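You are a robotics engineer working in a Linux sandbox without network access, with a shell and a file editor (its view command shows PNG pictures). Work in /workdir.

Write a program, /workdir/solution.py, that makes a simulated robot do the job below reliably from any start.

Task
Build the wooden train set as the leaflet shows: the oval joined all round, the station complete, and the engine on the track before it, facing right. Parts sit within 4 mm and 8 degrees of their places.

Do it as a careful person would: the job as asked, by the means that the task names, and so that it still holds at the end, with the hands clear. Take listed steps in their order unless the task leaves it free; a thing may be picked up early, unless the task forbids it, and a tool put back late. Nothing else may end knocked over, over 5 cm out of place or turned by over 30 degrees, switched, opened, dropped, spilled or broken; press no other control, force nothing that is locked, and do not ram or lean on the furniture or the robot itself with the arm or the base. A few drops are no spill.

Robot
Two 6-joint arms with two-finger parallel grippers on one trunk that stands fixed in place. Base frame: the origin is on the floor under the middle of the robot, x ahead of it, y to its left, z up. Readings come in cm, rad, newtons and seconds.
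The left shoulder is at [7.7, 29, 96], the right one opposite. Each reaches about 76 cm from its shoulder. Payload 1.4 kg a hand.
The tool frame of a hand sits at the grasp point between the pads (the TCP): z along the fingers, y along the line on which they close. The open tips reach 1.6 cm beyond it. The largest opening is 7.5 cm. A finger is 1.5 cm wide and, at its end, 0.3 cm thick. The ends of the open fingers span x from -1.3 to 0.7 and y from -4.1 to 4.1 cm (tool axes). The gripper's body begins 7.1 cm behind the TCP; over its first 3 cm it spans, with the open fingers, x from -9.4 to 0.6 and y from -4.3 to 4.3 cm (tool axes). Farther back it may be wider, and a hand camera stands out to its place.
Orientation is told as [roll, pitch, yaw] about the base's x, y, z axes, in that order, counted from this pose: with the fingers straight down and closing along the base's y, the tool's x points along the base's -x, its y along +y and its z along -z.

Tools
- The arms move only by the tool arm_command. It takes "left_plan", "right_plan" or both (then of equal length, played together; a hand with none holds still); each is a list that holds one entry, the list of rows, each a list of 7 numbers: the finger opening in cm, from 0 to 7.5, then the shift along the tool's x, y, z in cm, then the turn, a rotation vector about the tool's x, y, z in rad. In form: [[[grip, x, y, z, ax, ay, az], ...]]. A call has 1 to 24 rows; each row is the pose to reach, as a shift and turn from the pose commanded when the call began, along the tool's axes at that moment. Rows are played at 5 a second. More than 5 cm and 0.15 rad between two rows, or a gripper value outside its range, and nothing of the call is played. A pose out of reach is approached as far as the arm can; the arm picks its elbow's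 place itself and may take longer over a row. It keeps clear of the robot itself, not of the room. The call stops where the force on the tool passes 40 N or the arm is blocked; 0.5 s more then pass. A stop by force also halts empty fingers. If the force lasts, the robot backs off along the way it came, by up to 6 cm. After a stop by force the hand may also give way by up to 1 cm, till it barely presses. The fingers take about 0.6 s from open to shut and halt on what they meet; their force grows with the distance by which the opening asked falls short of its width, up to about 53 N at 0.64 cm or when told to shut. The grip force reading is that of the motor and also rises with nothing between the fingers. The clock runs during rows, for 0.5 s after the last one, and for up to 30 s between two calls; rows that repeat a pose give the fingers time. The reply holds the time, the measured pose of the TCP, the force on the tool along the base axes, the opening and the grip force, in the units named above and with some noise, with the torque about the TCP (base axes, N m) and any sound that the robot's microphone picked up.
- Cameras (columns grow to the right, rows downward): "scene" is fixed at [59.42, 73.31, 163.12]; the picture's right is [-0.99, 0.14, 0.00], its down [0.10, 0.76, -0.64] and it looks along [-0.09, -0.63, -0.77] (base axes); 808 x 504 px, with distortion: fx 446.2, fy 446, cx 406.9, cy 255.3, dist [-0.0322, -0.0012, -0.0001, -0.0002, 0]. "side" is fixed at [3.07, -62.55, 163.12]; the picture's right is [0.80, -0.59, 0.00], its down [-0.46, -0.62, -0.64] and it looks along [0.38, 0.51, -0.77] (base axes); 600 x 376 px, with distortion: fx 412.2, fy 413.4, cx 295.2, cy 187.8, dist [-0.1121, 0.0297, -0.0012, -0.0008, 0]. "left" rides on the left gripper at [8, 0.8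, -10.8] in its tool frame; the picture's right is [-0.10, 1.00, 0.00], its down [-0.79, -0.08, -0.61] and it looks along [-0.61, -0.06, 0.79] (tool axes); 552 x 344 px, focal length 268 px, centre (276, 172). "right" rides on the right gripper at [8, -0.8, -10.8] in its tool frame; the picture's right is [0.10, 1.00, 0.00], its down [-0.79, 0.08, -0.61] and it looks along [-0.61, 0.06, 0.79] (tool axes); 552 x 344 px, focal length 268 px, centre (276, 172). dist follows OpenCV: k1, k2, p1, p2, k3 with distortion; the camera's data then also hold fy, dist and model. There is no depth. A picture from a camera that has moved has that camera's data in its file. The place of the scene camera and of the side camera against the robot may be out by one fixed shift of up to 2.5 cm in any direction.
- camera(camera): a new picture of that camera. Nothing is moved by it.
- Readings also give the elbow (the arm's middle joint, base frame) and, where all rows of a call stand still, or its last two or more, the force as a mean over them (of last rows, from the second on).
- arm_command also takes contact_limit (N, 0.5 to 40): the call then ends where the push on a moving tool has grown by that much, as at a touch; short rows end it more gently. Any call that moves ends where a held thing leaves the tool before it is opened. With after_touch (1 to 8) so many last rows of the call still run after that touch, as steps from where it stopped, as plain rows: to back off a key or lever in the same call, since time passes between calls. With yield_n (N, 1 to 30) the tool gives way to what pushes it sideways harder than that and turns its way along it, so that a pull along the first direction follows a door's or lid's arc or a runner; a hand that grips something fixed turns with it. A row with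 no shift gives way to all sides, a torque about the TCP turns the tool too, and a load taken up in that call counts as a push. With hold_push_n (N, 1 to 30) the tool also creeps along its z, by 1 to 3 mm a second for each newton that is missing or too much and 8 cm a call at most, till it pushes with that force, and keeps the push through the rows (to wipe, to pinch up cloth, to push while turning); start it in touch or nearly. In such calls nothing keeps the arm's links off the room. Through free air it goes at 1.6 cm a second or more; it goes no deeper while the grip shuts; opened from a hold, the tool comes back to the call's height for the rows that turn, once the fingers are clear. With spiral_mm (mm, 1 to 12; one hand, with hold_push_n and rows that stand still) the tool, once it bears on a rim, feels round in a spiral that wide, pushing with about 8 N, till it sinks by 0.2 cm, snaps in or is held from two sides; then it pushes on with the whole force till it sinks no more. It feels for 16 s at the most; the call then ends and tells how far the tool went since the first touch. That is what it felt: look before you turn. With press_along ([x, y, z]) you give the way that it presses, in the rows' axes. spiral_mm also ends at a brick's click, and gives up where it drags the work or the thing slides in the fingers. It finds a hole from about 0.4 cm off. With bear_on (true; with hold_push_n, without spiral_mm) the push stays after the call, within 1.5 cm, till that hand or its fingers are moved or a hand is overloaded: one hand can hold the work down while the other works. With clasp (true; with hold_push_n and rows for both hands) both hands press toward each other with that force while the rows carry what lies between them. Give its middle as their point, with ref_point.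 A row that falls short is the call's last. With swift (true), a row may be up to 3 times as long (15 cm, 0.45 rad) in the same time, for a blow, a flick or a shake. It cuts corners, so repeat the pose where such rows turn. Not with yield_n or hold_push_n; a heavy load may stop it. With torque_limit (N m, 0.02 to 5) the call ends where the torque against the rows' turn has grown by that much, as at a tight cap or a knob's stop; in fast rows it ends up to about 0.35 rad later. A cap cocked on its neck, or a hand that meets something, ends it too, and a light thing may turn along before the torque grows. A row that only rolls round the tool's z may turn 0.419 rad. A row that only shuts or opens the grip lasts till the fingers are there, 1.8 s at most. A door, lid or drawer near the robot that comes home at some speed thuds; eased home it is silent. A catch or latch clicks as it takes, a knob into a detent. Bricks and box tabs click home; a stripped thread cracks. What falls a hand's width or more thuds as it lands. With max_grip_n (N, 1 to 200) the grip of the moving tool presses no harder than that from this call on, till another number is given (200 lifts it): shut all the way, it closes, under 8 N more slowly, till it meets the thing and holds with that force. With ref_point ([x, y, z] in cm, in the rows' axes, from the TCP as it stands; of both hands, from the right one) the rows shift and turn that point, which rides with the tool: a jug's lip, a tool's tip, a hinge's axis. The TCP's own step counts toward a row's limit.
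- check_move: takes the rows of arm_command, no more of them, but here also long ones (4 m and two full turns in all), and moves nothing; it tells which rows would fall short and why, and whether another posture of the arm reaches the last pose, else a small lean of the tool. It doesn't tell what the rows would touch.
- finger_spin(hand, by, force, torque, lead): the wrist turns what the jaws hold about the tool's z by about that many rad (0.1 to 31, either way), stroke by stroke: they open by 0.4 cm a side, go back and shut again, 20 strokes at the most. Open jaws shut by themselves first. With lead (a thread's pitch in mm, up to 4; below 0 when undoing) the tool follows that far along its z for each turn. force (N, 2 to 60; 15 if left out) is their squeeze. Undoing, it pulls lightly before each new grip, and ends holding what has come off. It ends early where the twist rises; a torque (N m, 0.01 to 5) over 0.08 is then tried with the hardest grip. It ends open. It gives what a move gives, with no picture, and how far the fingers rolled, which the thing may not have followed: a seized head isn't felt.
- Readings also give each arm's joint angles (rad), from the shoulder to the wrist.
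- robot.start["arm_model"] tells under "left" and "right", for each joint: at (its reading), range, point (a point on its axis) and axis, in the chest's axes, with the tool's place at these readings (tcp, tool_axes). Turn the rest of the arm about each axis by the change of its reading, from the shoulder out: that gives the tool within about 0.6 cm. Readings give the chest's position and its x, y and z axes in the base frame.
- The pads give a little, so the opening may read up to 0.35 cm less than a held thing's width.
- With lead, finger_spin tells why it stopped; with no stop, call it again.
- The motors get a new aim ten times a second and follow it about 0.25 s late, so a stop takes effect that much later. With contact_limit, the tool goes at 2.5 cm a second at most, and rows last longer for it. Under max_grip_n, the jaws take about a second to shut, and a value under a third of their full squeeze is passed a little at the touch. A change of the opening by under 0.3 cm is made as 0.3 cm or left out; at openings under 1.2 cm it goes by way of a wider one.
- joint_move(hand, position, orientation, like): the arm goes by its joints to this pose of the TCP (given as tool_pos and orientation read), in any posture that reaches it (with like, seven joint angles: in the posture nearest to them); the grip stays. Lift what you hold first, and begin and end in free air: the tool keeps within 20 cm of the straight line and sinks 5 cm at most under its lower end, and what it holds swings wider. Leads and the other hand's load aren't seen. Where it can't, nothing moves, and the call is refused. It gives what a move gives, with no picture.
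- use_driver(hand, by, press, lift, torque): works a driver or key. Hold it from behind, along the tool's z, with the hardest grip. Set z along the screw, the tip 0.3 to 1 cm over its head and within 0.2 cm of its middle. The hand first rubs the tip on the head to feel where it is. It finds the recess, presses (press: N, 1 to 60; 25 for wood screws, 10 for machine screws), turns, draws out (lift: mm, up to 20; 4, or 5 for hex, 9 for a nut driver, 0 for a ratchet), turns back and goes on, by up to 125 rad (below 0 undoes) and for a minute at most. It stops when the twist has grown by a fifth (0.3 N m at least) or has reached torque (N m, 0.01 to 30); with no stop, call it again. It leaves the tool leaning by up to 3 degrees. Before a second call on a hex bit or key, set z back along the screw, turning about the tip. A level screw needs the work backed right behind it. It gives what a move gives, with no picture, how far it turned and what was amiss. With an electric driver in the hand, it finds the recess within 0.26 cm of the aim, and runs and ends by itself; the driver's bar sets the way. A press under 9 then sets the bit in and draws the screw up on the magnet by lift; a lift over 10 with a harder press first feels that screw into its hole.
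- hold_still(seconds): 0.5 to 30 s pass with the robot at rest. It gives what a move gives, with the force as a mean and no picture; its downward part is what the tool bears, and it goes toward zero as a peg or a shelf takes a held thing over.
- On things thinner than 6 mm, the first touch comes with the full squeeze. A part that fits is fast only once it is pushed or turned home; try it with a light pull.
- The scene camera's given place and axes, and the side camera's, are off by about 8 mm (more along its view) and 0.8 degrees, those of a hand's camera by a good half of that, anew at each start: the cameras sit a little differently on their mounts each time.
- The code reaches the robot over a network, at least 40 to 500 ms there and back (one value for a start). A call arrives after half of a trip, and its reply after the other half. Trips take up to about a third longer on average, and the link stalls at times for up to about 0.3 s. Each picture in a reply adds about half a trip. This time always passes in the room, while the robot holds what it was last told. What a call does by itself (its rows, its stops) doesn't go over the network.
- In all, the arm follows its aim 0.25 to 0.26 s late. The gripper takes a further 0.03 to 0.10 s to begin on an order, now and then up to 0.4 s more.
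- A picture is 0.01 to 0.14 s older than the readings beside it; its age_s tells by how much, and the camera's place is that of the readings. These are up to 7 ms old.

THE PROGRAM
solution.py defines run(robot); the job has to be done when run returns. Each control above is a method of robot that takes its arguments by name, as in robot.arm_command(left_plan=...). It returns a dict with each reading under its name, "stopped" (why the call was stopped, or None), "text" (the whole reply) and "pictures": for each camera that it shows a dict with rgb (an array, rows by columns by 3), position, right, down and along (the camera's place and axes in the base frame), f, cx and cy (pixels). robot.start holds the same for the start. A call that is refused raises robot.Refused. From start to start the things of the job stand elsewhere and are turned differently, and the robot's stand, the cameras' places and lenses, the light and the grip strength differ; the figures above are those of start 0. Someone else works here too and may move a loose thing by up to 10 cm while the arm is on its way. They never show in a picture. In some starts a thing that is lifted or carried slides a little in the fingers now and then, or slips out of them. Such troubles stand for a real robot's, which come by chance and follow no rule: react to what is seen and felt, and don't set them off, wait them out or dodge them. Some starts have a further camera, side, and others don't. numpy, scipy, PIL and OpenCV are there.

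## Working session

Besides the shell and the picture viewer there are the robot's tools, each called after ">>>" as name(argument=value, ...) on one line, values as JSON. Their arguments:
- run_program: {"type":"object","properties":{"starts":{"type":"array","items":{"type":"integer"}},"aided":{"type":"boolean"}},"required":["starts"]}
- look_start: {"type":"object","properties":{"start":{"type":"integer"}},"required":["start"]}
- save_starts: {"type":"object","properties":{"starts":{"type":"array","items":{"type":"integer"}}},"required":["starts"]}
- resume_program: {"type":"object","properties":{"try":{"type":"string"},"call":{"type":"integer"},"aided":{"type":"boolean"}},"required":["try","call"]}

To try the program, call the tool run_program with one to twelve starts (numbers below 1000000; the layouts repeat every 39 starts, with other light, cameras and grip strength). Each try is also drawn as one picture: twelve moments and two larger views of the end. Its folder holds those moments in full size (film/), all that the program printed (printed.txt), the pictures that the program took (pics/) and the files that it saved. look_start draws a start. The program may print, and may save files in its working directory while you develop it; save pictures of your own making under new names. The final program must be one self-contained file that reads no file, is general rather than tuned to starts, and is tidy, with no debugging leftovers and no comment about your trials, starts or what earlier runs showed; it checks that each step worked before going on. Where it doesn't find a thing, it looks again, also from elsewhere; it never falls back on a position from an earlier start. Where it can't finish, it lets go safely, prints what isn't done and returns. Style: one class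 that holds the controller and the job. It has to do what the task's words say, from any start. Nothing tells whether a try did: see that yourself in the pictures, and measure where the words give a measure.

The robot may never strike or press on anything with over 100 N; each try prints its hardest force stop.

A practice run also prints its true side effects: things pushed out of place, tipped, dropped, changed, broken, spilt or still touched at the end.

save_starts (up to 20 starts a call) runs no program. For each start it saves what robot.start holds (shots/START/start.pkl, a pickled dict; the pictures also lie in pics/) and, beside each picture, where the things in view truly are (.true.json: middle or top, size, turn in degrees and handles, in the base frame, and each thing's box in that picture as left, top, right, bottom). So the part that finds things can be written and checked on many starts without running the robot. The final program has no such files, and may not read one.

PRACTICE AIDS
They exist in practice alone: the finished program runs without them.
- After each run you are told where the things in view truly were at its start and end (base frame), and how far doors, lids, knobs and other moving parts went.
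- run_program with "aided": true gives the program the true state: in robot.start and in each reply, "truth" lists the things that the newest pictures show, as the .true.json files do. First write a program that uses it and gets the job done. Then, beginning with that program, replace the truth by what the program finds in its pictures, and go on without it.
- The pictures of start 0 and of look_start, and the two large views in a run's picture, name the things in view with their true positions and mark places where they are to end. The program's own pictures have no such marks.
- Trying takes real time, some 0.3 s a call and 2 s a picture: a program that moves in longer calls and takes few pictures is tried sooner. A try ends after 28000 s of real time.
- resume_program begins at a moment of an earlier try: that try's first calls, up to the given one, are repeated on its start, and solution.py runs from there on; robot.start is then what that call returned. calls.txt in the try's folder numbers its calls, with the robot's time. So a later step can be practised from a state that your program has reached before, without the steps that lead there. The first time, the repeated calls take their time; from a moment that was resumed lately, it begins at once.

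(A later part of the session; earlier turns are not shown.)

```bash
cd /workdir && cat src/40_vision.py src/45_leaflet.py
```

```text
# --------------------------------------------------------------------------------------- pictures

GUESS_SPREAD = variances(0.05, 0.05, 0.15, 1.0, 1.0, 0.5)
SEAT_SPREAD = variances(0.02, 0.02, 0.04, 0.25, 0.25, 0.1)


def cloth_colour(rgb):
    """The usual colour of the table's green cloth in a picture, or None if it shows too little."""
    pixels = cv2.blur(rgb, (5, 5))[::3, ::3].reshape(-1, 3).astype(np.float32)
    green = (pixels[:, 1] > 1.1 * pixels[:, [0, 2]].max(1)) & (pixels[:, 1] > 25)
    return np.median(pixels[green], 0) if green.mean() > 0.1 else None


def paint_labels(colour):
    """The paint of each pixel of a picture that is balanced on the cloth; -1 for none."""
    red, green, blue = cv2.split(colour + 6)
    warm, cold = np.log(red / green), np.log(blue / green)
    rules = {
        RED: ((warm > 0.55) & (cold > -0.25) | (warm > 0.9)) & (red > 60),
        YELLOW: (warm > 0) & (warm < 0.5) & (cold < -0.74) & (red > 90),
        WOOD: (warm > 0.02) & (warm < 0.55) & (cold < -0.22) & (red > 50),
        BLUE: (cold > warm + 0.04) & (cold > -0.05) & (green > 65),
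        WHITE: (abs(warm - 0.04) < 0.16) & (cold > -0.2) & (green > 120),
        LEAF: (warm < -0.46) & (green > 45),
        CLOTH: (warm < -0.1) & (cold < -0.18) & (green > 30),
        BLACK: green < 70,
    }
    return np.select(list(rules.values()), list(rules), -1).astype(np.int8)


def project(view, points):
    local = (points - view.pose[:3, 3]) @ view.pose[:3, :3]
    return view.focal * local[..., :2] / np.maximum(local[..., 2:], 0.5) + view.centre


def rays(view, pixels):
    """Directions through pixels, scaled to a depth of 1."""
    local = np.c_[(np.atleast_2d(pixels) - view.centre) / view.focal, np.ones(np.size(pixels) // 2)]
    return local @ view.pose[:3, :3].T


def depth(view, points):
    return (points - view.pose[:3, 3]) @ view.pose[:3, 2]


def at_height(view, pixel, height):
    """Where the ray through a pixel comes down to a height."""
    ray, eye = rays(view, pixel)[0], view.pose[:3, 3]
    return eye + ray * (height - eye[2]) / min(ray[2], -0.05)


def lookup(image, pixels, outside):
    """The values of an image at pixels."""
    column, row = np.moveaxis(np.rint(pixels).astype(int), -1, 0)
    inside = (column > 1) & (row > 1) & (column < image.shape[1] - 2) & (row < image.shape[0] - 2)
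    return np.where(inside, image[row * inside, column * inside], outside)


def entry_depths(view, solids, pose, pixels):
    """For each pixel and each solid, the depth at which the ray enters it, or infinity."""
    planes = np.vstack([body.planes for body in solids])
    starts = np.cumsum([0] + [len(body.planes) for body in solids[:-1]])
    eye = carry(inverse(pose), [view.pose[:3, 3]])[0]
    rate = rays(view, pixels) @ pose[:3, :3] @ planes[:, :3].T
    crossing = -(planes[:, :3] @ eye + planes[:, 3]) / np.where(rate == 0, 1e-9, rate)
    enter = np.maximum.reduceat(np.where(rate < 0, crossing, -np.inf), starts, 1)
    leave = np.minimum.reduceat(np.where(rate >= 0, crossing, np.inf), starts, 1)
    return np.where((enter < leave) & (enter > 0), enter, np.inf)


def fill(canvas, pixels, value):
    hull = cv2.convexHull(np.rint(np.clip(pixels, -3000, 3000) * 8).astype(np.int32))
    cv2.fillConvexPoly(canvas, hull, value, shift=3)


def grow(mask, pixels):
    return cv2.dilate(mask.astype(np.uint8), np.ones((2 * pixels + 1,) * 2, np.uint8)) > 0


def cover(view, solids, pose):
    """The mask of the pixels that solids cover."""
    canvas = np.zeros(view.labels.shape, np.uint8)
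    for body in solids:
        fill(canvas, project(view, carry(pose, body.points)), 1)
    return canvas > 0


def outline(view, solids, pose):
    """The edges that solids show where their outlines part one paint from another."""
    found = []
    for index, body in enumerate(solids):
        points = carry(pose, body.points)
        pixels = project(view, points)
        ring = cv2.convexHull(pixels.astype(np.float32), returnPoints=False).ravel()
        ring = np.r_[ring, ring[0]]
        spans = np.diff(pixels[ring], axis=0)
        lengths = np.linalg.norm(spans, axis=1) + 1e-9
        ends = np.cumsum(lengths)
        marks = np.arange(1.0, ends[-1], max(2.0, ends[-1] / 140))
        side = np.searchsorted(ends, marks)
        rest = ((ends[side] - marks) / lengths[side])[:, None]
        found.append(np.c_[rest * points[ring[side]] + (1 - rest) * points[ring[side + 1]],
                           spans[side][:, ::-1] * [1, -1] / lengths[side, None],
                           np.full(len(side), index)])
    found = np.vstack(found)
    points, normals, owners = found[:, :3], found[:, 3:5], found[:, 5].astype(int)
    paints = np.array([body.paint for body in solids])
    if len(solids) > 1:
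        pixels, others = project(view, points), owners[:, None] != np.arange(len(solids))
        before = entry_depths(view, solids, pose, pixels) < depth(view, points)[:, None] - 0.04
        beside = np.isfinite(entry_depths(view, solids, pose, pixels + 1.5 * normals))
        keep = ~(others & (before | beside & (paints == paints[owners, None]))).any(1)
        points, normals, owners = points[keep], normals[keep], owners[keep]
    return points, normals, paints[owners], np.ones(len(points))


def model_edges(view, shape, pose):
    """Points on the edges that a model shows: with normals in the picture, paints and worth."""
    if shape.edges is None:
        return outline(view, shape.solids, pose)
    edges = shape.edges[::1 + int(depth(view, pose[:3, 3]) > 28)]
    points = carry(pose, edges[:, :3])
    tangents = np.cross([0, 0, 1], edges[:, 3:6]) @ pose[:3, :3].T
    pixels = project(view, points)
    normals = (project(view, points + 0.01 * tangents) - pixels)[:, ::-1] * [-1, 1]
    normals /= np.linalg.norm(normals, axis=1, keepdims=True) + 1e-12
    keep = entry_depths(view, shape.solids[-2:], pose, pixels).min(1) > depth(view, points) - 0.25
    return points[keep], normals[keep], edges[keep, 6].astype(int), edges[keep, 7]


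def in_sight(view, points, others):
    """Which points are in the picture and not behind the gripper or others (solids and pose)."""
    pixels, depths = project(view, points), depth(view, points)
    seen = ~lookup(view.hidden, pixels, True) & (depths > 3)
    for solids, pose in others:
        if seen.any():
            seen[seen] = entry_depths(view, solids, pose, pixels[seen]).min(1) > depths[seen] - 0.25
    return seen


def best_peaks(slope, offsets, allowed, reach):
    """In each row of slopes, the offset of the allowed peak that is both high and near, or NaN."""
    before, here, after = slope[:, :-2], slope[:, 1:-1], slope[:, 2:]
    peaks = (here >= before) & (here > after) & (here > 4.5) & (abs(offsets) <= reach) & allowed
    merit = np.where(peaks, np.sqrt(abs(here)) * np.exp(-0.7 * (offsets / reach) ** 2), 0)
    best = np.arange(len(slope)), merit.argmax(1)
    bend = np.minimum(before[best] - 2 * here[best] + after[best], -1e-6)
    fine = offsets[best[1]] + 0.25 * (before[best] - after[best]) / bend
    return np.where(merit[best] > 0, fine, np.nan)


def find_edges(view, points, normals, paints, reach):
    """Along each normal, how far off the paint ends in the picture; NaN where it does not.

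    Top faces and black end where their mix falls, other paints at any change of colour, though
    leaves not at a mere shadow. Shaded wood may be no brighter than the cloth; it then ends where
    its hue does."""
    pixels = project(view, points)
    least = PAINT_LEAST[(depth(view, points) < HAND_SHADOW).astype(int), paints]
    steps = np.arange(-np.ceil(reach) - 3, np.ceil(reach) + 3.1, 0.5)
    grid = (pixels[:, None] + steps[:, None] * normals[:, None]).astype(np.float32)
    aside = (0.8 * normals[:, None, ::-1] * [1, -1]).astype(np.float32)
    colours = sum(cv2.remap(view.colour, grid + k * aside, None, cv2.INTER_LINEAR,
                            borderMode=cv2.BORDER_REPLICATE) for k in (-1, 0, 1)) / 3
    level = np.einsum("nsc,nc->ns", colours, PAINT_MIX[paints])
    falls = (colours[:, 2:-4] - colours[:, 4:-2]) @ TONES.T
    slope = np.where(np.isin(paints, (WOOD, BLUE, BLACK))[:, None],
                     level[:, 2:-4] - level[:, 4:-2], np.linalg.norm(falls, axis=2))
    painted = level[:, 1:-7] > least[:, None]
    hue = np.log((colours[..., 0] + 6) / (colours[..., 1] + 6))
    painted &= (paints != LEAF)[:, None] | (hue[:, 6:-2] - hue[:, 2:-6] > 0.06)
    found = best_peaks(slope, steps[4:-4], painted, reach)
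    shaded = painted & (level[:, 1:-7] < SHADED_WOOD) & (paints == WOOD)[:, None]
    return np.where(np.isnan(found), best_peaks(falls[..., 1], steps[4:-4], shaded, reach), found)


def edge_motion(view, points, normals, origin):
    """How far edges move along their normals in the picture for unit twists at an origin."""
    pull = np.c_[normals * view.focal, -((project(view, points) - view.centre) * normals).sum(1)]
    pull = pull @ view.pose[:3, :3].T / depth(view, points)[:, None]
    return np.c_[np.cross(points - origin, pull), pull]


def fit_model(view, shape, expected, spread, others=(), start=None, reach=4.0):
    """Lays a model on the edges in a picture, given its expected pose and that twist's covariance.

    Gives the pose, what the edges alone say about it (information and pull, for twists from the
    expected pose), the share of the edges in sight and the share of those that were found."""
    pose = expected if start is None else start
    prior = np.linalg.inv(block_diag(spread, 0.2 ** 2))
    swell = 0.0
    for reach in np.maximum(reach * np.array([1, 0.8, 0.55, 0.35, 0.2]), 1.6):
        points, normals, paints, worth = model_edges(view, shape, pose)
        seen = in_sight(view, points, others)
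        if seen.sum() < 12:
            return None
        sight, worth = worth[seen].sum() / worth.sum(), worth[seen]
        points, normals, paints = points[seen], normals[seen], paints[seen]
        offsets = find_edges(view, points, normals, paints, reach)
        found = np.isfinite(offsets)
        if found.sum() < 8:
            return Record(pose=pose, sight=sight, quality=0.0, matches=0, surprise=0.0)
        motion = np.c_[edge_motion(view, points, normals, pose[:3, 3]), np.ones(len(points))][found]
        here = np.r_[twist_to(pose, expected), 0]
        wanted = offsets[found] + motion @ here
        twist = np.r_[here[:6], swell]
        for scale in np.maximum(reach * np.array([0.5, 0.3, 0.2, 0.15]), 0.3):
            weights = 1 / (1 + ((wanted - motion @ twist) / scale) ** 2) ** 2 / 0.45 ** 2
            information = motion.T @ (weights[:, None] * motion)
            pull = motion.T @ (weights * wanted)
            twist = np.linalg.solve(information + prior, pull)
        pose, swell = nudge(expected, twist[:6]), twist[6]
    matches = worth[found][abs(wanted - motion @ twist) < 0.7]
    share = information[:6, 6] / (information[6, 6] + prior[6, 6])
    return Record(pose=pose, information=information[:6, :6] - np.outer(share, information[6, :6]),
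                  pull=pull[:6] - share * pull[6], sight=sight, matches=len(matches),
                  quality=matches.sum() / worth.sum(),
                  surprise=twist[:6] @ prior[:6, :6] @ twist[:6])


def fit_guess(view, shape, guess, others):
    """Fits a model from a rough guess at its pose, in ever narrower searches."""
    fit = Record(pose=guess)
    for reach in (8, 5, 3):
        fit = fit and fit_model(view, shape, guess, GUESS_SPREAD, others, fit.pose, reach)
    return fit


def match_template(view, shape, pose, mask, reach):
    """Slides the key paint of a model over a mask of that paint, by up to reach pixels.

    Gives how well they overlap at best and the pose, at the same height, for that place."""
    bodies = sorted(shape.solids, key=lambda body: -depth(view, carry(pose, body.points)).mean())
    corners = project(view, carry(pose, shape.points))
    low = np.floor(corners.min(0)).astype(int) - 4
    size = np.ceil(corners.max(0)).astype(int) + 5 - low
    if size.max() > 500:
        return 0.0, pose
    canvas = np.zeros(size[::-1], np.uint8)
    for body in bodies:
        fill(canvas, project(view, carry(pose, body.points)) - low, int(body.paint == shape.key))
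    window = np.array([[1, 0, reach - low[0]], [0, 1, reach - low[1]]], np.float32)
    painted, clear = (cv2.warpAffine(image.astype(np.uint8), window, tuple(size + 2 * reach),
                                     flags=cv2.INTER_NEAREST) for image in (mask, ~view.hidden))
    common, around, visible = (
        cv2.matchTemplate(image, template.astype(np.uint8), cv2.TM_CCORR)
        for image, template in ((painted, canvas), (painted, grow(canvas, 3)), (clear, canvas)))
    overlap = common / (0.85 * visible + 0.15 * canvas.sum() + around - common + 1)
    row, column = np.unravel_index(overlap.argmax(), overlap.shape)
    centre = middle(shape, pose)
    moved = at_height(view, project(view, centre) + [column - reach, row - reach], centre[2])
    return overlap.max(), shift(*moved - centre) @ pose


def refit(view, shape, expected, spread, others, slacks, least):
    """Fits a model at its expected pose, and with more and more slack till it fits well.

    Gives the best fit that has the least quality, or None, and how well its paint overlapped."""
    best, overlap, across = None, None, view.pose[:3, :2]
    scale = view.focal / depth(view, middle(shape, expected))
    mask = view.labels == shape.key
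    for slack in slacks:
        wider = spread + np.diag(np.square(slack)[[0, 0, 1, 2, 2, 3]])
        reach = 2.5 * scale * np.sqrt(np.trace(across.T @ wider[3:, 3:] @ across) / 2)
        for searching in (False, True)[:1 + (reach > 5 and len(slacks) > 1)]:
            start = expected
            if searching:
                overlap, start = match_template(view, shape, expected, mask, min(int(reach), 60))
            fit = fit_model(view, shape, expected, wider, others, start, np.clip(reach, 3, 6))
            if fit and fit.quality > least and fit.matches > 20 and fit.surprise < 30:
                best, fit.slack, least = fit, slack, fit.quality + 0.12
                if fit.quality > 0.78:
                    return best, overlap
    return best, match_template(view, shape, expected, mask, 5)[0] if overlap is None else overlap


def shows_grooves(view, kind, pose):
    """Whether a picture has the dark lines of grooves on the bottom of a piece of track."""
    sections = pose @ along_track(kind, np.linspace(-1.8, 2.8, 12))
    points = carry(sections, np.outer((-1.3, 0, 1.3), (0, 1, 0))).reshape(-1, 3)
    tones = lookup(view.colour[..., 0], project(view, points), 0).reshape(-1, 3) + 1
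    return np.median(tones[:, ::2].min(1) / tones[:, 1]) < 0.85


def bare_share(view, shape, pose):
    """How much of the place that a part should cover shows cloth, track or platform instead."""
    labels = view.labels[cover(view, shape.solids, pose) & ~view.hidden]
    return np.isin(labels, list({CLOTH, WOOD, BLUE} - {shape.key})).sum() / (len(labels) + 1)


def blobs(mask, ground, unknown):
    """The connected patches of a mask that have cloth round a good part of their border."""
    count, index, boxes, centres = cv2.connectedComponentsWithStats(mask.astype(np.uint8))
    for label in range(1, count):
        left, top, width, height, area = boxes[label]
        if area >= 25:
            rim = 5 + min(int(np.sqrt(area) / 10), 12)
            window = np.s_[max(top - rim, 0):top + height + rim,
                           max(left - rim, 0):left + width + rim]
            patch = index[window] == label
            border = grow(patch, rim) & ~grow(patch, rim - 3) & ~unknown[window]
            if ground[window][border].sum() > 0.3 * border.sum():
                yield Record(centre=centres[label], area=area, size=max(width, height))


def boxes_meet(a, b):
    """Whether the boxes round two sets of pixels overlap."""
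    return (a.min(0) < b.max(0)).all() and (b.min(0) < a.max(0)).all()


def guess_poses(view, shape, mask, blob, ground):
    """The few level poses at a height in which a model best covers a patch of its paint."""
    place = at_height(view, blob.centre, ground + shape.centre[2])
    size = np.ptp(shape.points, axis=0).max() * view.focal / depth(view, place)
    if (np.linalg.norm(place - view.pose[:3, 3]) > SIGHT or not 0.3 * size < blob.size < 2.5 * size
            or blob.area < 0.04 * size ** 2):
        return []

    def matches(pose, yaws, reach):
        poses = pose @ shift(*shape.centre) @ turn(2, yaws) @ shift(*-shape.centre)
        found = [match_template(view, shape, pose, mask, int(reach * size) + 4) for pose in poses]
        return map(np.array, zip(*found))

    yaws = np.arange(0, 2 * PI / shape.folds if shape.folds < ROUND else 0.1, PI / 12)
    overlaps, poses = matches(shift(*place - shape.centre), yaws, 0.4)
    peaks = overlaps >= np.maximum(np.roll(overlaps, 1), np.roll(overlaps, -1)).clip(0.45)
    guesses = []
    for pose in poses[peaks][np.argsort(-overlaps[peaks])[:3]]:
        for step in (0.1, 0.05):
            closer, finer = matches(pose, [0, -step, step], step)
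            pose = finer[closer.argmax()]
        guesses.append(pose)
    return guesses


# ----------------------------------------------------------------- charts of the table from above

CELL, CORNER, GRID = 0.25, np.array([-10.0, -90.0]), (480, 720)


def cells(points):
    """The rows and columns of the chart under points."""
    index = np.rint((points[..., :2] - CORNER) / CELL).astype(int)
    return index[..., 0].clip(0, GRID[0] - 1), index[..., 1].clip(0, GRID[1] - 1)


def seen_from_above(view, mask):
    """A mask of a picture, laid on the table."""
    to_world = np.array([[0, CELL, CORNER[0]], [CELL, 0, CORNER[1]], [0, 0, 0]])
    to_world[:, 2] -= view.pose[:3, 3]
    lens = np.array([[view.focal, 0, view.centre[0]], [0, view.focal, view.centre[1]], [0, 0, 1]])
    chart = cv2.warpPerspective(mask.astype(np.uint8), lens @ view.pose[:3, :3].T @ to_world,
                                GRID[::-1], flags=cv2.INTER_NEAREST | cv2.WARP_INVERSE_MAP)
    near = np.zeros(GRID, np.uint8)
    ahead = view.pose[:3, 3] + 20 * view.pose[:3, 2]
    cv2.circle(near, tuple(map(int, cells(ahead)[::-1])), int(52 / CELL), 1, -1)
    return (chart & near) > 0


def relief(placed):
    """A chart of the heights of some shapes, each given with its pose."""
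    bodies = [carry(pose, body.points) for shape, pose in placed for body in shape.solids]
    chart = np.zeros(GRID, np.float32)
    for points in sorted(bodies, key=lambda points: points[:, 2].max()):
        fill(chart, ((points[:, :2] - CORNER) / CELL)[:, ::-1], points[:, 2].max())
    return chart


def widen(chart, margin):
    size = 2 * round(margin / CELL) + 1
    return cv2.dilate(chart, cv2.getStructuringElement(cv2.MORPH_ELLIPSE, (size, size)))


def with_headroom(chart):
    """A chart in which what is tall enough to be knocked over counts as a little taller."""
    return chart + np.float32(0.8) * (chart > 4)


def clearance(chart, poses, points):
    """How far some points in the frame of a pose, or of each of many, stay above a chart."""
    points = carry(poses, points)
    return (points[..., 2] - chart[cells(points)]).min(-1)


# ------------------------------------------------------------------------------------ the leaflet

JOINT_SLACK, ENTRY_SLACK, POST_TOP = 0.045, 0.075, PLATFORM_TOP - HOLE_DEPTH + 6.0
# How far a part may be shifted and turned and still count as sitting in its seat.
SEAT_LIMITS = {"station": (3.5, 0.15), "curve": (1.2, 0.2), "straight": (1.2, 0.2),
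               "engine": (0.42, 0.7)}


def joined(kind, previous, pose, slack=JOINT_SLACK):
    """The pose of a piece of track that goes straight on from the peg of another."""
    return pose @ track_end(previous, 1) @ shift(slack) @ inverse(track_end(kind, -1))


def leaflet():
    """The steps in their order. Each has a kind of part, its pose in the station's frame, and the
    height over that pose at which it enters its seat."""
    steps = [("station", np.eye(4), 0.0)]
    for kind in ["curve"] * 4 + ["straight"] + ["curve"] * 4:
        steps.append((kind, joined(kind, *steps[-1][:2]), TRACK_TOP))
    steps.append(("engine", shift(z=TRACK_TOP - GROOVE), GROOVE))
    holes = (SIGNAL_HOLE,) + TREE_HOLES + POST_HOLES
    for kind, hole in zip(("signal", "tree", "tree", "post", "post"), holes):
        steps.append((kind, shift(*hole, PLATFORM_TOP - HOLE_DEPTH), HOLE_DEPTH))
    steps.append(("roof", shift(0, POST_HOLES[0][1], POST_TOP - ROOF_SOCKET), ROOF_SOCKET))
    return [Record(index=index, kind=kind, shape=MODELS[kind], pose=pose, entry=entry,
                   track=kind in ("curve", "straight"))
            for index, (kind, pose, entry) in enumerate(steps)]


STEPS = leaflet()
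OVAL = STEPS[:10]


def alike(shape, pose):
    """The poses in which a part looks the same as in a given one."""
    return pose @ turn(2, 2 * PI * np.arange(shape.folds) / shape.folds)


def joint_centre(kind, sign):
    """The middle of the peg (sign 1) or the socket (sign -1) of a piece of track."""
    return track_end(kind, sign) @ shift(JOINT_CENTRE)


def laid_on(anchors, targets):
    """The motion on the table that lays two points as well as it can on two others."""
    (x, y), (u, v) = (points[1, :2] - points[0, :2] for points in (anchors, targets))
    return (flat(*targets.mean(0)[:2], np.arctan2(v, u) - np.arctan2(y, x))
            @ shift(*-anchors.mean(0)[:2]))


def nearest_alike(shape, goal, pose):
    """Of the poses that look like a goal, the one that is turned most like a pose."""
    if shape.folds == ROUND:
        return shift(*goal[:3, 3]) @ turn(2, yaw_of(pose))
    goals = alike(shape, goal)
    return goals[abs(wrap(yaw_of(goals) - yaw_of(pose))).argmin()]


def misfit(shape, pose, goal):
    """How far a part is from a goal: sideways, in height, in its turn and in its tilt."""
    goal = nearest_alike(shape, goal, pose)
    ends = np.outer((-1, 1), (0.3 * np.ptp(shape.points[:, 0]), 0, 0))
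    gaps = carry(pose, ends) - carry(goal, ends)
    return Record(side=np.linalg.norm(gaps[:, :2], axis=1).max(), height=gaps[:, 2].max(),
                  middle=np.linalg.norm(gaps[:, :2].mean(0)),
                  yaw=abs(wrap(yaw_of(pose) - yaw_of(goal))),
                  tilt=np.arccos(min(pose[2, 2], 1.0)))
```

```bash
cd /workdir && cat src/50_class.py
```

```text
# ---------------------------------------------------------------------------------------- the job

PART_SLOTS = 26
HOVER, SAFE_LEVEL, DRAGS, STRAY, SWIVEL, BLOCKED = 3.0, 8.5, (7.0, 3.0), 0.24, 0.3, 8.0
LIGHT_GRIP, FULL_GRIP = 4.0, 200.0
STATES = 60 + 6 * PART_SLOTS
# How far a part may be from where it is expected, if need be: tilt, turn, slide and rise. Only a
# camera that is near can tell the last of these.
SLACKS, NEAR = np.array([(0, 0, 0, 0), (0, 0.1, 0.6, 0), (0.06, 0.1, 0.6, 0.4)]), 30.0
# Where each hand looks from, the first place also being where it waits: x, y, z, yaw and tilt.
LOOKOUTS = ((25, 41, 21, 0, 0), (29, 42, 17, 0.9, 0.1), (42, 34, 16, 0.2, 0.35),
            (40, 17, 16, -0.5, 0.25), (26, 15, 19, -1.2, -0.1), (24, 25, 19, 1.1, 0))


class TrainBuilder:
    """The controller of both arms, its knowledge of the table, and the steps of the leaflet."""

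    def __init__(self, robot):
        self.robot = robot
        self.parts = {}
        self.looks = 0
        self.glimpses, self.hints, self.losses, self.unfound = [], [], [], []
        self.top, self.walls = np.ones(GRID, bool), np.zeros(GRID, np.float32)
        self.edge = self.site = None
        self.random = np.random.default_rng(0)
        self.occupants = [None] * len(STEPS)
        self.tallies = Counter()
        self.covariance = np.zeros((STATES, STATES))
        self.arms = []
        for index, (name, side) in enumerate(SIDES.items()):
            rows = np.arange(30 * index, 30 * index + 30)
            self.covariance[rows, rows] = ERROR_SIGMA ** 2
            self.arms.append(Record(name=name, side=side, rows=rows, errors=ERROR_MEAN.copy(),
                                    joints=np.zeros(6), aim=None, opening=FULL_OPENING, width=0.0,
                                    held=None, hold=None, firm=0.0, mount=None, cloth=CLOTH_COLOUR,
                                    view=None, snags=[]))

    # --------------------------------------------------------------------------------- the filter

    @staticmethod
    def joint_errors(arm, joints):
        sag = arm.errors[SAG] * joint_loads(arm.side, joints)
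        return arm.errors[OFFSETS] + sag + arm.errors[PLAY]

    @staticmethod
    def base(arm):
        shoulder = shift(*SHOULDER * [1, arm.side, 1])
        return nudge(shoulder, arm.errors[BASE]) @ inverse(shoulder)

    def tool(self, arm, joints=None):
        """Where the tool of an arm truly is, now or at other joint readings."""
        joints = arm.joints if joints is None else joints
        return self.base(arm) @ tool_at(arm.side, joints + self.joint_errors(arm, joints))

    def camera(self, arm, joints=None):
        return self.tool(arm, joints) @ arm.mount @ nudge(np.eye(4), arm.errors[MOUNT])

    def joints_for(self, arm, tool):
        """The joint readings at which the tool is truly at a pose, or at each of many."""
        joints = solve_joints(arm.side, inverse(self.base(arm)) @ tool)
        return joints - self.joint_errors(arm, joints if joints.ndim == 1 else arm.joints)

    def tool_twists(self, arm, origin):
        """How each state of the filter moves a point that rides on the tool."""
        frames = links(arm.side, arm.joints + self.joint_errors(arm, arm.joints))
        joints = twists_about(*joint_axes(arm.side, frames), origin)
        shoulder = shift(*SHOULDER * [1, arm.side, 1])
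        twists = np.zeros((6, STATES))
        twists[:, arm.rows[:MOUNT.start]] = np.hstack(
            [joints, joints * joint_loads(arm.side, arm.joints), joints,
             frame_twists(shoulder, origin)])
        return twists

    def mount_twists(self, arm, origin):
        twists = np.zeros((6, STATES))
        twists[:, arm.rows[MOUNT]] = frame_twists(self.camera(arm), origin)
        return twists

    def sight_twists(self, arm, part):
        """How each state of the filter moves a part against the camera of an arm."""
        origin = part.pose[:3, 3]
        return (np.eye(STATES)[part.rows] - self.tool_twists(arm, origin)
                - self.mount_twists(arm, origin))

    def spread(self, twists):
        return twists @ self.covariance @ twists.T

    def measure(self, twists, noise, information, pull):
        """Takes in a measurement of some twists, given as information and pull."""
        common = self.covariance @ twists.T
        gain = common @ np.linalg.inv(np.eye(len(pull)) + information @ (twists @ common + noise))
        self.covariance -= gain @ information @ common.T
        self.covariance = (self.covariance + self.covariance.T) / 2
        change = gain @ pull
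        for arm in self.arms:
            arm.errors += change[arm.rows]
        for part in self.parts.values():
            part.pose = nudge(part.pose, change[part.rows])

    def remap(self, rows, twists):
        """Replaces some states by a linear function of all."""
        self.covariance[rows] = twists @ self.covariance
        self.covariance[:, rows] = self.covariance @ twists.T

    def loosen(self, part, tilt=0.0, yaw=0.0, slide=0.0, rise=0.0):
        self.covariance[part.rows, part.rows] += np.square([tilt, tilt, yaw, slide, slide, rise])

    def sense(self, arm, reply):
        """Takes in an arm's readings; what the hand holds goes with it."""
        joints = np.delete(reply[arm.name + "_joint angles"], 2)
        arm.width = reply[arm.name + "_width"]
        part, before = arm.held, self.tool(arm)
        if part:
            own = np.eye(STATES)[part.rows]
            self.remap(part.rows, own - self.tool_twists(arm, part.pose[:3, 3]))
        play, kept = arm.rows[PLAY], np.where(abs(joints - arm.joints) < 0.0005, 0.8, 0.0)
        self.remap(play, kept[:, None] * np.eye(STATES)[play])
        self.covariance[play, play] += (1 - kept ** 2) * JOINT_PLAY ** 2
        drift = arm.rows[OFFSETS]
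        self.covariance[drift, drift] += OFFSET_DRIFT ** 2 * abs(joints - arm.joints).max()
        arm.errors[PLAY] *= kept
        arm.joints = joints
        if part:
            motion = self.tool(arm) @ inverse(before)
            part.pose = motion @ part.pose
            self.remap(part.rows, block_diag(motion[:3, :3], motion[:3, :3]) @ own
                       + self.tool_twists(arm, part.pose[:3, 3]))
            self.loosen(part, 0.003, 0.002, 0.01, 0.01)

    def add_part(self, kind, shape, pose):
        free = [slot for slot in range(PART_SLOTS) if slot not in self.parts]
        slot = free[0] if free else min(self.parts, key=lambda key: self.parts[key].sightings)
        part = Record(kind=kind, shape=shape, pose=pose, slot=slot, seen=-1, missed=-1, sightings=0,
                      rows=np.arange(60 + 6 * slot, 66 + 6 * slot), resting=False, doubts=0,
                      lamps=0.0)
        self.parts[slot] = part
        self.remap(part.rows, np.zeros((6, STATES)))
        return part

    def forget(self, part):
        if self.known(part):
            del self.parts[part.slot]
            if part.sightings > 1:
                self.losses.append(middle(part.shape, part.pose) * [1, 1, 0])

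    def known(self, part):
        return self.parts.get(part.slot) is part

    def holder(self, part):
        return next((arm for arm in self.arms if arm.held is part), None)

    def rest(self, part, gate=14.0):
        """Takes a part to stand on the table, if that agrees with what is known of it."""
        upright = flat(*part.pose[:2, 3], yaw_of(part.pose))
        track = [other for other in self.others(part) if other.shape.edges is not None]
        inner_sole = (part.shape.sole + part.shape.centre * [1, 1, 0]) / 2
        if clearance(self.standing(track), upright, inner_sole) < 0:
            return
        gap = twist_to(upright, part.pose)[[0, 1, 5]]
        twists = np.eye(STATES)[part.rows[[0, 1, 5]]]
        doubt = self.spread(twists) + variances(0.01, 0.01, 0.08)
        if gap @ np.linalg.solve(doubt, gap) < gate:
            information = np.linalg.inv(variances(0.002, 0.002, 0.01))
            self.measure(twists, 0, information, information @ gap)
            part.resting = True

    # ------------------------------------------------------------------------------------- seeing

    def view_of(self, arm, picture):
        """A hand camera's picture, balanced on the cloth and with the hand itself masked."""
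        cloth = cloth_colour(picture["rgb"])
        arm.cloth = arm.cloth if cloth is None else cloth
        colour = cv2.GaussianBlur(picture["rgb"].astype(np.float32), (0, 0), 0.6)
        colour *= CLOTH_COLOUR / arm.cloth
        view = Record(pose=self.camera(arm), focal=picture["f"], colour=colour,
                      centre=np.array([picture["cx"], picture["cy"]]) - 0.5,
                      labels=paint_labels(colour))
        hand = finger_solids(arm.width) + [palm_solid(arm.width)]
        view.hidden = grow(cover(view, hand, self.tool(arm)), 3)
        return view

    def find_mount(self, arm):
        """Finds where a hand's camera sits by the open fingers in its first picture."""
        start, picture = self.robot.start, self.robot.start["pictures"][arm.name]
        self.sense(arm, start)
        tool, camera = shift(*start[arm.name + "_tool_pos"]), shift(*picture["position"])
        tool[:3, :3] = Rotation.from_euler("xyz", start[arm.name + "_orientation"]).as_matrix()
        camera[:3, :3] = Rotation.from_matrix(
            np.c_[picture["right"], picture["down"], picture["along"]]).as_matrix()
        arm.mount = inverse(tool @ DOWN) @ camera
        view, tool = self.view_of(arm, picture), self.tool(arm)
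        view.hidden[:] = np.arange(len(view.hidden))[:, None] > 1.25 * view.centre[1]
        fingers = model(finger_solids(arm.width), BLACK)
        twists = -self.mount_twists(arm, tool[:3, 3])
        fit = fit_model(view, fingers, tool, self.spread(twists), reach=30)
        fit = fit and fit_model(view, fingers, tool, self.spread(twists), start=fit.pose, reach=6)
        if fit and fit.quality > 0.5:
            self.measure(twists, variances([0.004] * 3, [0.04] * 3), fit.information, fit.pull)

    def look(self, arm, widely=True):
        """Takes a picture with a hand's camera and brings the known parts up to date with it.
        Looking widely also takes in new ones."""
        picture = self.robot.camera(camera=arm.name)["pictures"][arm.name]
        arm.view = view = self.view_of(arm, picture)
        self.looks += 1
        eye = view.pose[:3, 3]
        for part in sorted(self.parts.values(), key=lambda part: (
                part.shape.edges is None, np.linalg.norm(part.pose[:3, 3] - eye))):
            self.track(arm, view, part)
        if self.site is not None and not arm.held:
            self.find_seated(arm, view)
        if widely or self.missing():
            self.detect(arm, view)
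        if self.site is not None:
            self.take_stock()
        return view

    def screens(self, view, shape, pose, part=None):
        """What may hide some of a shape in a picture: other parts, and the robot's trunk."""
        pixels = project(view, carry(pose, shape.points))
        trunk = [([TRUNK_SOLID], np.eye(4))] if view.pose[0, 3] < TRUNK[1][0] + 4 else []
        return trunk + [
            (other.shape.solids, other.pose) for other in self.others(part)
            if self.present(view, other)
            and boxes_meet(pixels, project(view, carry(other.pose, other.shape.points)))]

    def present(self, view, part):
        """Whether a part is before the camera, and has not just been sought there in vain."""
        return depth(view, part.pose[:3, 3]) > 3 and (part.missed < self.looks or self.holder(part))

    def track(self, arm, view, part):
        """Fits a known part in a picture; it is forgotten if it is plainly gone."""
        view.pose = self.camera(arm)
        shape, held = part.shape, self.holder(part)
        centre = middle(shape, part.pose)
        distance, ray = depth(view, centre), centre - view.pose[:3, 3]
        steepness = 1 if shape.edges is None or held else -ray[2] / np.linalg.norm(ray)
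        if (distance < 4 or np.linalg.norm(ray) > SIGHT or steepness < min(0.3, distance / 80)
                or abs(project(view, centre) / view.centre - 1).max() > 1.6):
            return
        others = self.screens(view, shape, part.pose, part)
        sight = in_sight(view, model_edges(view, shape, part.pose)[0], others).mean()
        if sight < (0.45 if distance > 25 else 0.25 if shape.edges is None else 0.15):
            return
        seated = any(part is other for other in self.occupants)
        slacks = SLACKS[:3 if distance < NEAR and steepness > 0.45 else 2]
        if seated and part.kind == "post" and self.occupants[-1]:
            return
        if sight < 0.35 or seated and part.kind in ("signal", "tree", "post"):
            slacks = SLACKS[:1]
        if len(slacks) == 3 and not (part.resting or held or seated):
            self.loosen(part, 0.03, 0, 0, 0.1)
        twists, scale = self.sight_twists(arm, part), view.focal / distance
        blur, stretch = (2 / scale, 0.02) if shape.edges is None else (1 / scale, 0.003)
        noise = block_diag(0.005 * blur ** 2 * np.eye(3),
                           0.08 * blur ** 2 * np.eye(3) + stretch ** 2 * np.outer(ray, ray))
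        least = 0.5 if held or part.kind == "station" else 0.6 if shape.edges is None else 0.7
        spread = self.spread(twists) + noise
        fit, overlap = refit(view, shape, part.pose, spread, others, slacks, least)
        if fit:
            self.loosen(part, *fit.slack)
            part.resting &= not fit.slack[0]
            self.measure(twists, noise, fit.information, fit.pull)
            part.seen, part.quality = self.looks, fit.quality
            part.sightings += 1
            if not part.resting and not held:
                self.rest(part)
            if not (part.resting or held or seated) and part.pose[2, 2] < np.cos(0.08):
                self.try_level(view, part, others)
            if shape is MODELS["signal"] and not held:
                self.find_lamps(view, part, fit.pose, others)
        elif not (seated and distance > NEAR and overlap > 0.5):
            part.missed = self.looks
            if (sight > 0.6 and steepness > 0.3 and overlap < (0.08 if seated else 0.35)
                    and not held and bare_share(view, shape, part.pose) > 0.35):
                self.forget(part)

    def try_level(self, view, part, others):
        """Takes a part that seems to lean to stand level, if that fits a picture better."""
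        level = flat(*part.pose[:2, 3], yaw_of(part.pose))
        fit = refit(view, part.shape, level, SEAT_SPREAD, others, SLACKS[:2], part.quality)[0]
        if fit:
            part.pose = fit.pose
            self.loosen(part, 0.05, 0.05, 0.3, 0.3)
            self.rest(part)

    @staticmethod
    def find_lamps(view, signal, pose, others):
        """Weighs up which two faces of the signal bear the lamps, and turns its model to suit."""
        faces = pose @ turn(2, np.arange(4) * PI / 2)
        lamps = carry(faces, [RED_LAMP])[:, 0]
        toward = view.pose[:3, 3] - lamps
        distances = np.linalg.norm(toward, axis=1)
        facing = -(faces[:, :3, 1] * toward).sum(1) / distances
        red = lookup(view.colour @ PAINT_MIX[RED], project(view, lamps), 0) > 35
        clear = in_sight(view, lamps, others) & (facing > 0.3)
        signal.lamps += (clear * np.where(red, 2, -1) * facing * 20 / distances) @ [1, -1, 1, -1]
        if signal.lamps < 0:
            signal.pose = signal.pose @ turn(2, -np.copysign(PI / 2, signal.pose[0, 0]))
            signal.lamps *= -1

    def find_seated(self, arm, view):
        """Looks in the seats of finished steps for parts that have been lost from sight."""
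        for step, part in zip(STEPS, self.occupants):
            pose = self.site @ step.pose
            if (self.tallies["done", step.index] and (not part or part.missed == self.looks)
                    and 4 < depth(view, pose[:3, 3]) < NEAR + 10):
                others = [screen for screen in self.screens(view, step.shape, pose)
                          if screen[0] is not step.shape.solids
                          or np.linalg.norm(screen[1][:3, 3] - pose[:3, 3]) > 3.5]
                fit = refit(view, step.shape, pose, SEAT_SPREAD, others, SLACKS[:1], 0.75)[0]
                if fit and fit.sight > 0.5:
                    self.enrol(arm, view, step.kind, step.shape, fit.pose)

    def explained(self, view, key):
        """The pixels in which no new part of a paint is to be sought. One that has gone astray
        during the work may lie on the track or the platform."""
        astray = self.site is not None and key in [MODELS[kind].key for kind in self.missing()]
        mask = view.hidden.copy()
        for part in self.parts.values():
            if self.present(view, part):
                solids = [body for body in part.shape.solids
                          if not astray or body.paint == key or body.paint not in (WOOD, BLUE)]
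                mask |= grow(cover(view, solids, part.pose), 2)
        return mask

    def detect(self, arm, view):
        """Adds the parts that a picture shows and that are not yet known."""
        view.pose = self.camera(arm)
        for key in (BLUE, WOOD, RED, YELLOW, LEAF, WHITE):
            known = self.explained(view, key)
            mask = ((view.labels == key) & ~known).astype(np.uint8)
            mask = cv2.morphologyEx(mask, cv2.MORPH_OPEN, np.ones((2, 2), np.uint8), anchor=(0, 0))
            if key == WHITE:
                mask = cv2.morphologyEx(mask, cv2.MORPH_TOPHAT, np.ones((27, 27), np.uint8))
            ground = (view.labels == CLOTH) | known ^ self.explained(view, None)
            for blob in blobs(mask, ground, known):
                place = at_height(view, blob.centre, 1.5)
                if self.identify(arm, view, (view.labels == key) & ~known, key, blob):
                    view.pose = self.camera(arm)
                    known = self.explained(view, key)
                elif blob.area * (depth(view, place) / view.focal) ** 2 > 2:
                    self.hints.append(place)

    def identify(self, arm, view, mask, key, blob):
        """Tries each kind of part of a paint, turned all ways, on a patch of that paint."""
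        shapes, grounds = list(MODELS.items()), [0.0]
        if self.site is not None:
            shapes += [(kind, shape) for kind in self.missing() for shape in TOPPLED.get(kind, ())]
            chart = widen(self.standing(), 1.0)
            grounds += [top for top in (TRACK_TOP, PLATFORM_TOP)
                        if abs(chart[cells(at_height(view, blob.centre, top + 1))] - top) < 0.3]
        best = Record(merit=0.0)
        for (kind, shape), ground in product(shapes, grounds):
            for pose in guess_poses(view, shape, mask, blob, ground) if shape.key == key else ():
                fit = fit_guess(view, shape, pose, self.screens(view, shape, pose))
                if (fit and key == WOOD and shape.hinge is not None
                        and shows_grooves(view, kind, fit.pose @ shape.upright)):
                    self.say("grooves", kind, fit.quality) if fit.quality > 0.7 else None  # dev
                    continue
                if fit and fit.quality > 0.7 and (fit.sight > 0.55 and fit.matches > 25
                                                  or kind == "station" and fit.matches > 120):
                    overlap = match_template(view, shape, fit.pose, mask, 0)[0]
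                    merit = fit.quality + overlap + 0.3 * fit.sight - 0.01 * fit.surprise
                    centre = middle(shape, fit.pose)
                    if overlap > 0.5 and merit > best.merit and self.at_hand(centre, key):
                        best = Record(merit=merit, pose=fit.pose, kind=kind, shape=shape)
        return self.enrol(arm, view, best.kind, best.shape, best.pose) if best.merit else None

    def at_hand(self, point, key):
        """Whether a point is within reach. Something white must also be on the open table, or it
        is the edge of the leaflet."""
        away = np.linalg.norm(abs(point[:2]) - SHOULDER[:2])
        return away < REACH + 3 and (key != WHITE or grow(self.top, 4)[cells(point)])

    def enrol(self, arm, view, kind, shape, pose):
        """Takes in a part that a picture shows, in place of older notions of what is there."""
        for other in list(self.parts.values()):
            gap = np.linalg.norm(middle(other.shape, other.pose) - middle(shape, pose))
            kinds, same = (kind, other.kind), other.shape.key == shape.key
            if np.linalg.norm(other.pose[:3, 3] - pose[:3, 3]) < 3.5 or same and gap < 3.5:
                if (kinds == ("straight", "station") or same and self.holder(other)
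                        or kind == other.kind and other.seen == self.looks and gap < 1.2):
                    return None
                if kinds == ("station", "straight") or same and other.seen < self.looks:
                    self.forget(other)
        part, (x, y) = self.add_part(kind, shape, pose), pose[:2, 3]
        if shape.folds == ROUND:
            part.pose = pose @ turn(2, np.arctan2(y - np.sign(y) * SHOULDER[1], x - SHOULDER[0])
                                    - yaw_of(pose))
        elif shape is MODELS["signal"]:
            part.pose = pose @ turn(2, wrap(yaw_of(pose), PI / 2) - PI / 2 - yaw_of(pose))
        self.remap(part.rows, self.tool_twists(arm, pose[:3, 3]))
        self.loosen(part, 0.05, 0.1, 0.5, 0.5)
        if depth(view, pose[:3, 3]) > NEAR:
            self.rest(part, np.inf)
        self.track(arm, view, part)
        if part.seen < self.looks:
            self.forget(part)
            return None
        return part

    # ------------------------------------------------------------------------------------- moving

    def play(self, arm, aims, pace=1.0, **options):
        """Commands an arm through some joint angles, in rows as long as they may be."""
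        rows = [arm.aim]
        for aim in aims:
            tools = tool_at(arm.side, np.linspace(rows[-1], aim, 11))
            steps = inverse(tools[:-1]) @ tools[1:]
            length = max(np.linalg.norm(steps[:, :3, 3], axis=1).max() / 4.5,
                         Rotation.from_matrix(steps[:, :3, :3]).magnitude().max() / 0.135)
            rows += list(np.linspace(rows[-1], aim, int(10 * length / pace) + 2)[1:])
        for first in range(1, len(rows), 20):
            batch = np.array(rows[first:first + 20])
            steps = inverse(tool_at(arm.side, arm.aim)) @ tool_at(arm.side, batch)
            plan = np.c_[np.full(len(batch), arm.opening), steps[:, :3, 3],
                         Rotation.from_matrix(steps[:, :3, :3]).as_rotvec()]
            reply = self.robot.arm_command(**{arm.name + "_plan": [plan.tolist()]}, **options)
            self.sense(arm, reply)
            arm.aim = batch[-1]
            if reply["stopped"] or abs(arm.aim - arm.joints).max() > 0.15:
                arm.aim = arm.joints
                raise RuntimeError(f"the {arm.name} arm was stopped: {reply['stopped']}")

    def follow(self, arm, path, pace=1.0):
        """Moves an arm through joint readings; the commands lead them by the joints' friction."""
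        changes = np.diff([arm.joints] + list(path), axis=0)
        aims = list(path + DEAD_BAND * np.tanh(changes / 0.0035))
        self.play(arm, aims + aims[-1:] * (3 if aims[-1][2] < BENT_ELBOW else 0), pace)

    def jump(self, arm, joints):
        """Sends an arm through free air to joint angles, after which its command is known."""
        tool = tool_at(arm.side, joints)
        self.sense(arm, self.robot.joint_move(
            hand=arm.name, position=(tool[:3, 3] + [0, 0, TABLE_HEIGHT]).tolist(),
            orientation=Rotation.from_matrix((tool @ DOWN)[:3, :3]).as_euler("xyz").tolist(),
            like=np.insert(joints, 2, 0).tolist()))
        arm.aim = joints

    def grip(self, arm, opening, **options):
        arm.opening = opening
        self.play(arm, [arm.aim] * 2, **options)

    @staticmethod
    def lookout(arm, index):
        x, y, z, yaw, tilt = LOOKOUTS[index]
        tool = shift(x, arm.side * y, z) @ turn(2, arm.side * yaw) @ turn(1, -tilt) @ DOWN
        return solve_joints(arm.side, tool)

    def survey(self):
        """Looks over the table with both hands, charts it and picks the site for the oval."""
        for arm in self.arms:
            self.jump(arm, self.lookout(arm, 0))
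        for arm in self.arms:
            self.grip(arm, 0.0)
            for index in (5, 4, 3, 2, 1, 0):
                self.follow(arm, [self.lookout(arm, index)])
                self.glimpse(arm)
        self.chart_table()
        self.search()
        self.chart_table()
        self.choose_site()

    def glimpse(self, arm):
        """Looks, and keeps the cloth in the picture for the chart of the table."""
        view = self.look(arm)
        cloth = ~grow((view.labels != CLOTH) | view.hidden, 1)
        self.glimpses.append(
            Record(arm=arm, joints=arm.joints, focal=view.focal, centre=view.centre, cloth=cloth))

    def chart_table(self):
        """Charts the open table top, the frame of its near edge, and what stands round it."""
        cloth = relief((part.shape, part.pose) for part in self.parts.values()) > 0
        for glimpse in self.glimpses:
            glimpse.pose = self.camera(glimpse.arm, glimpse.joints)
            cloth |= seen_from_above(glimpse, glimpse.cloth)
        cloth = grow(~grow(~cloth, 3), 3)
        self.top = ~grow(~grow(cloth, 24), 24)
        places = np.stack(np.indices(GRID), -1) * CELL + CORNER
        yaws = np.radians(np.arange(-35, 35, 0.5))
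        frames = turn(2, yaws)[:, :2, :2]
        bounds = np.percentile(places[::4, ::4][self.top[::4, ::4]] @ frames, (1, 99), axis=1)
        best = ((bounds[1] - bounds[0]) @ [1, 0.5]).argmin()
        ahead, aside = np.moveaxis(places @ frames[best], -1, 0)
        near, right, left = bounds[0, best, 0], bounds[0, best, 1], bounds[1, best, 1]
        self.edge = flat(near / np.cos(yaws[best]), 0, yaws[best])
        walls = ~self.top & (ahead > near + 25) & (aside > right + 3) & (aside < left - 3)
        self.walls = np.float32(40) * (walls | (aside < right - 7))
```

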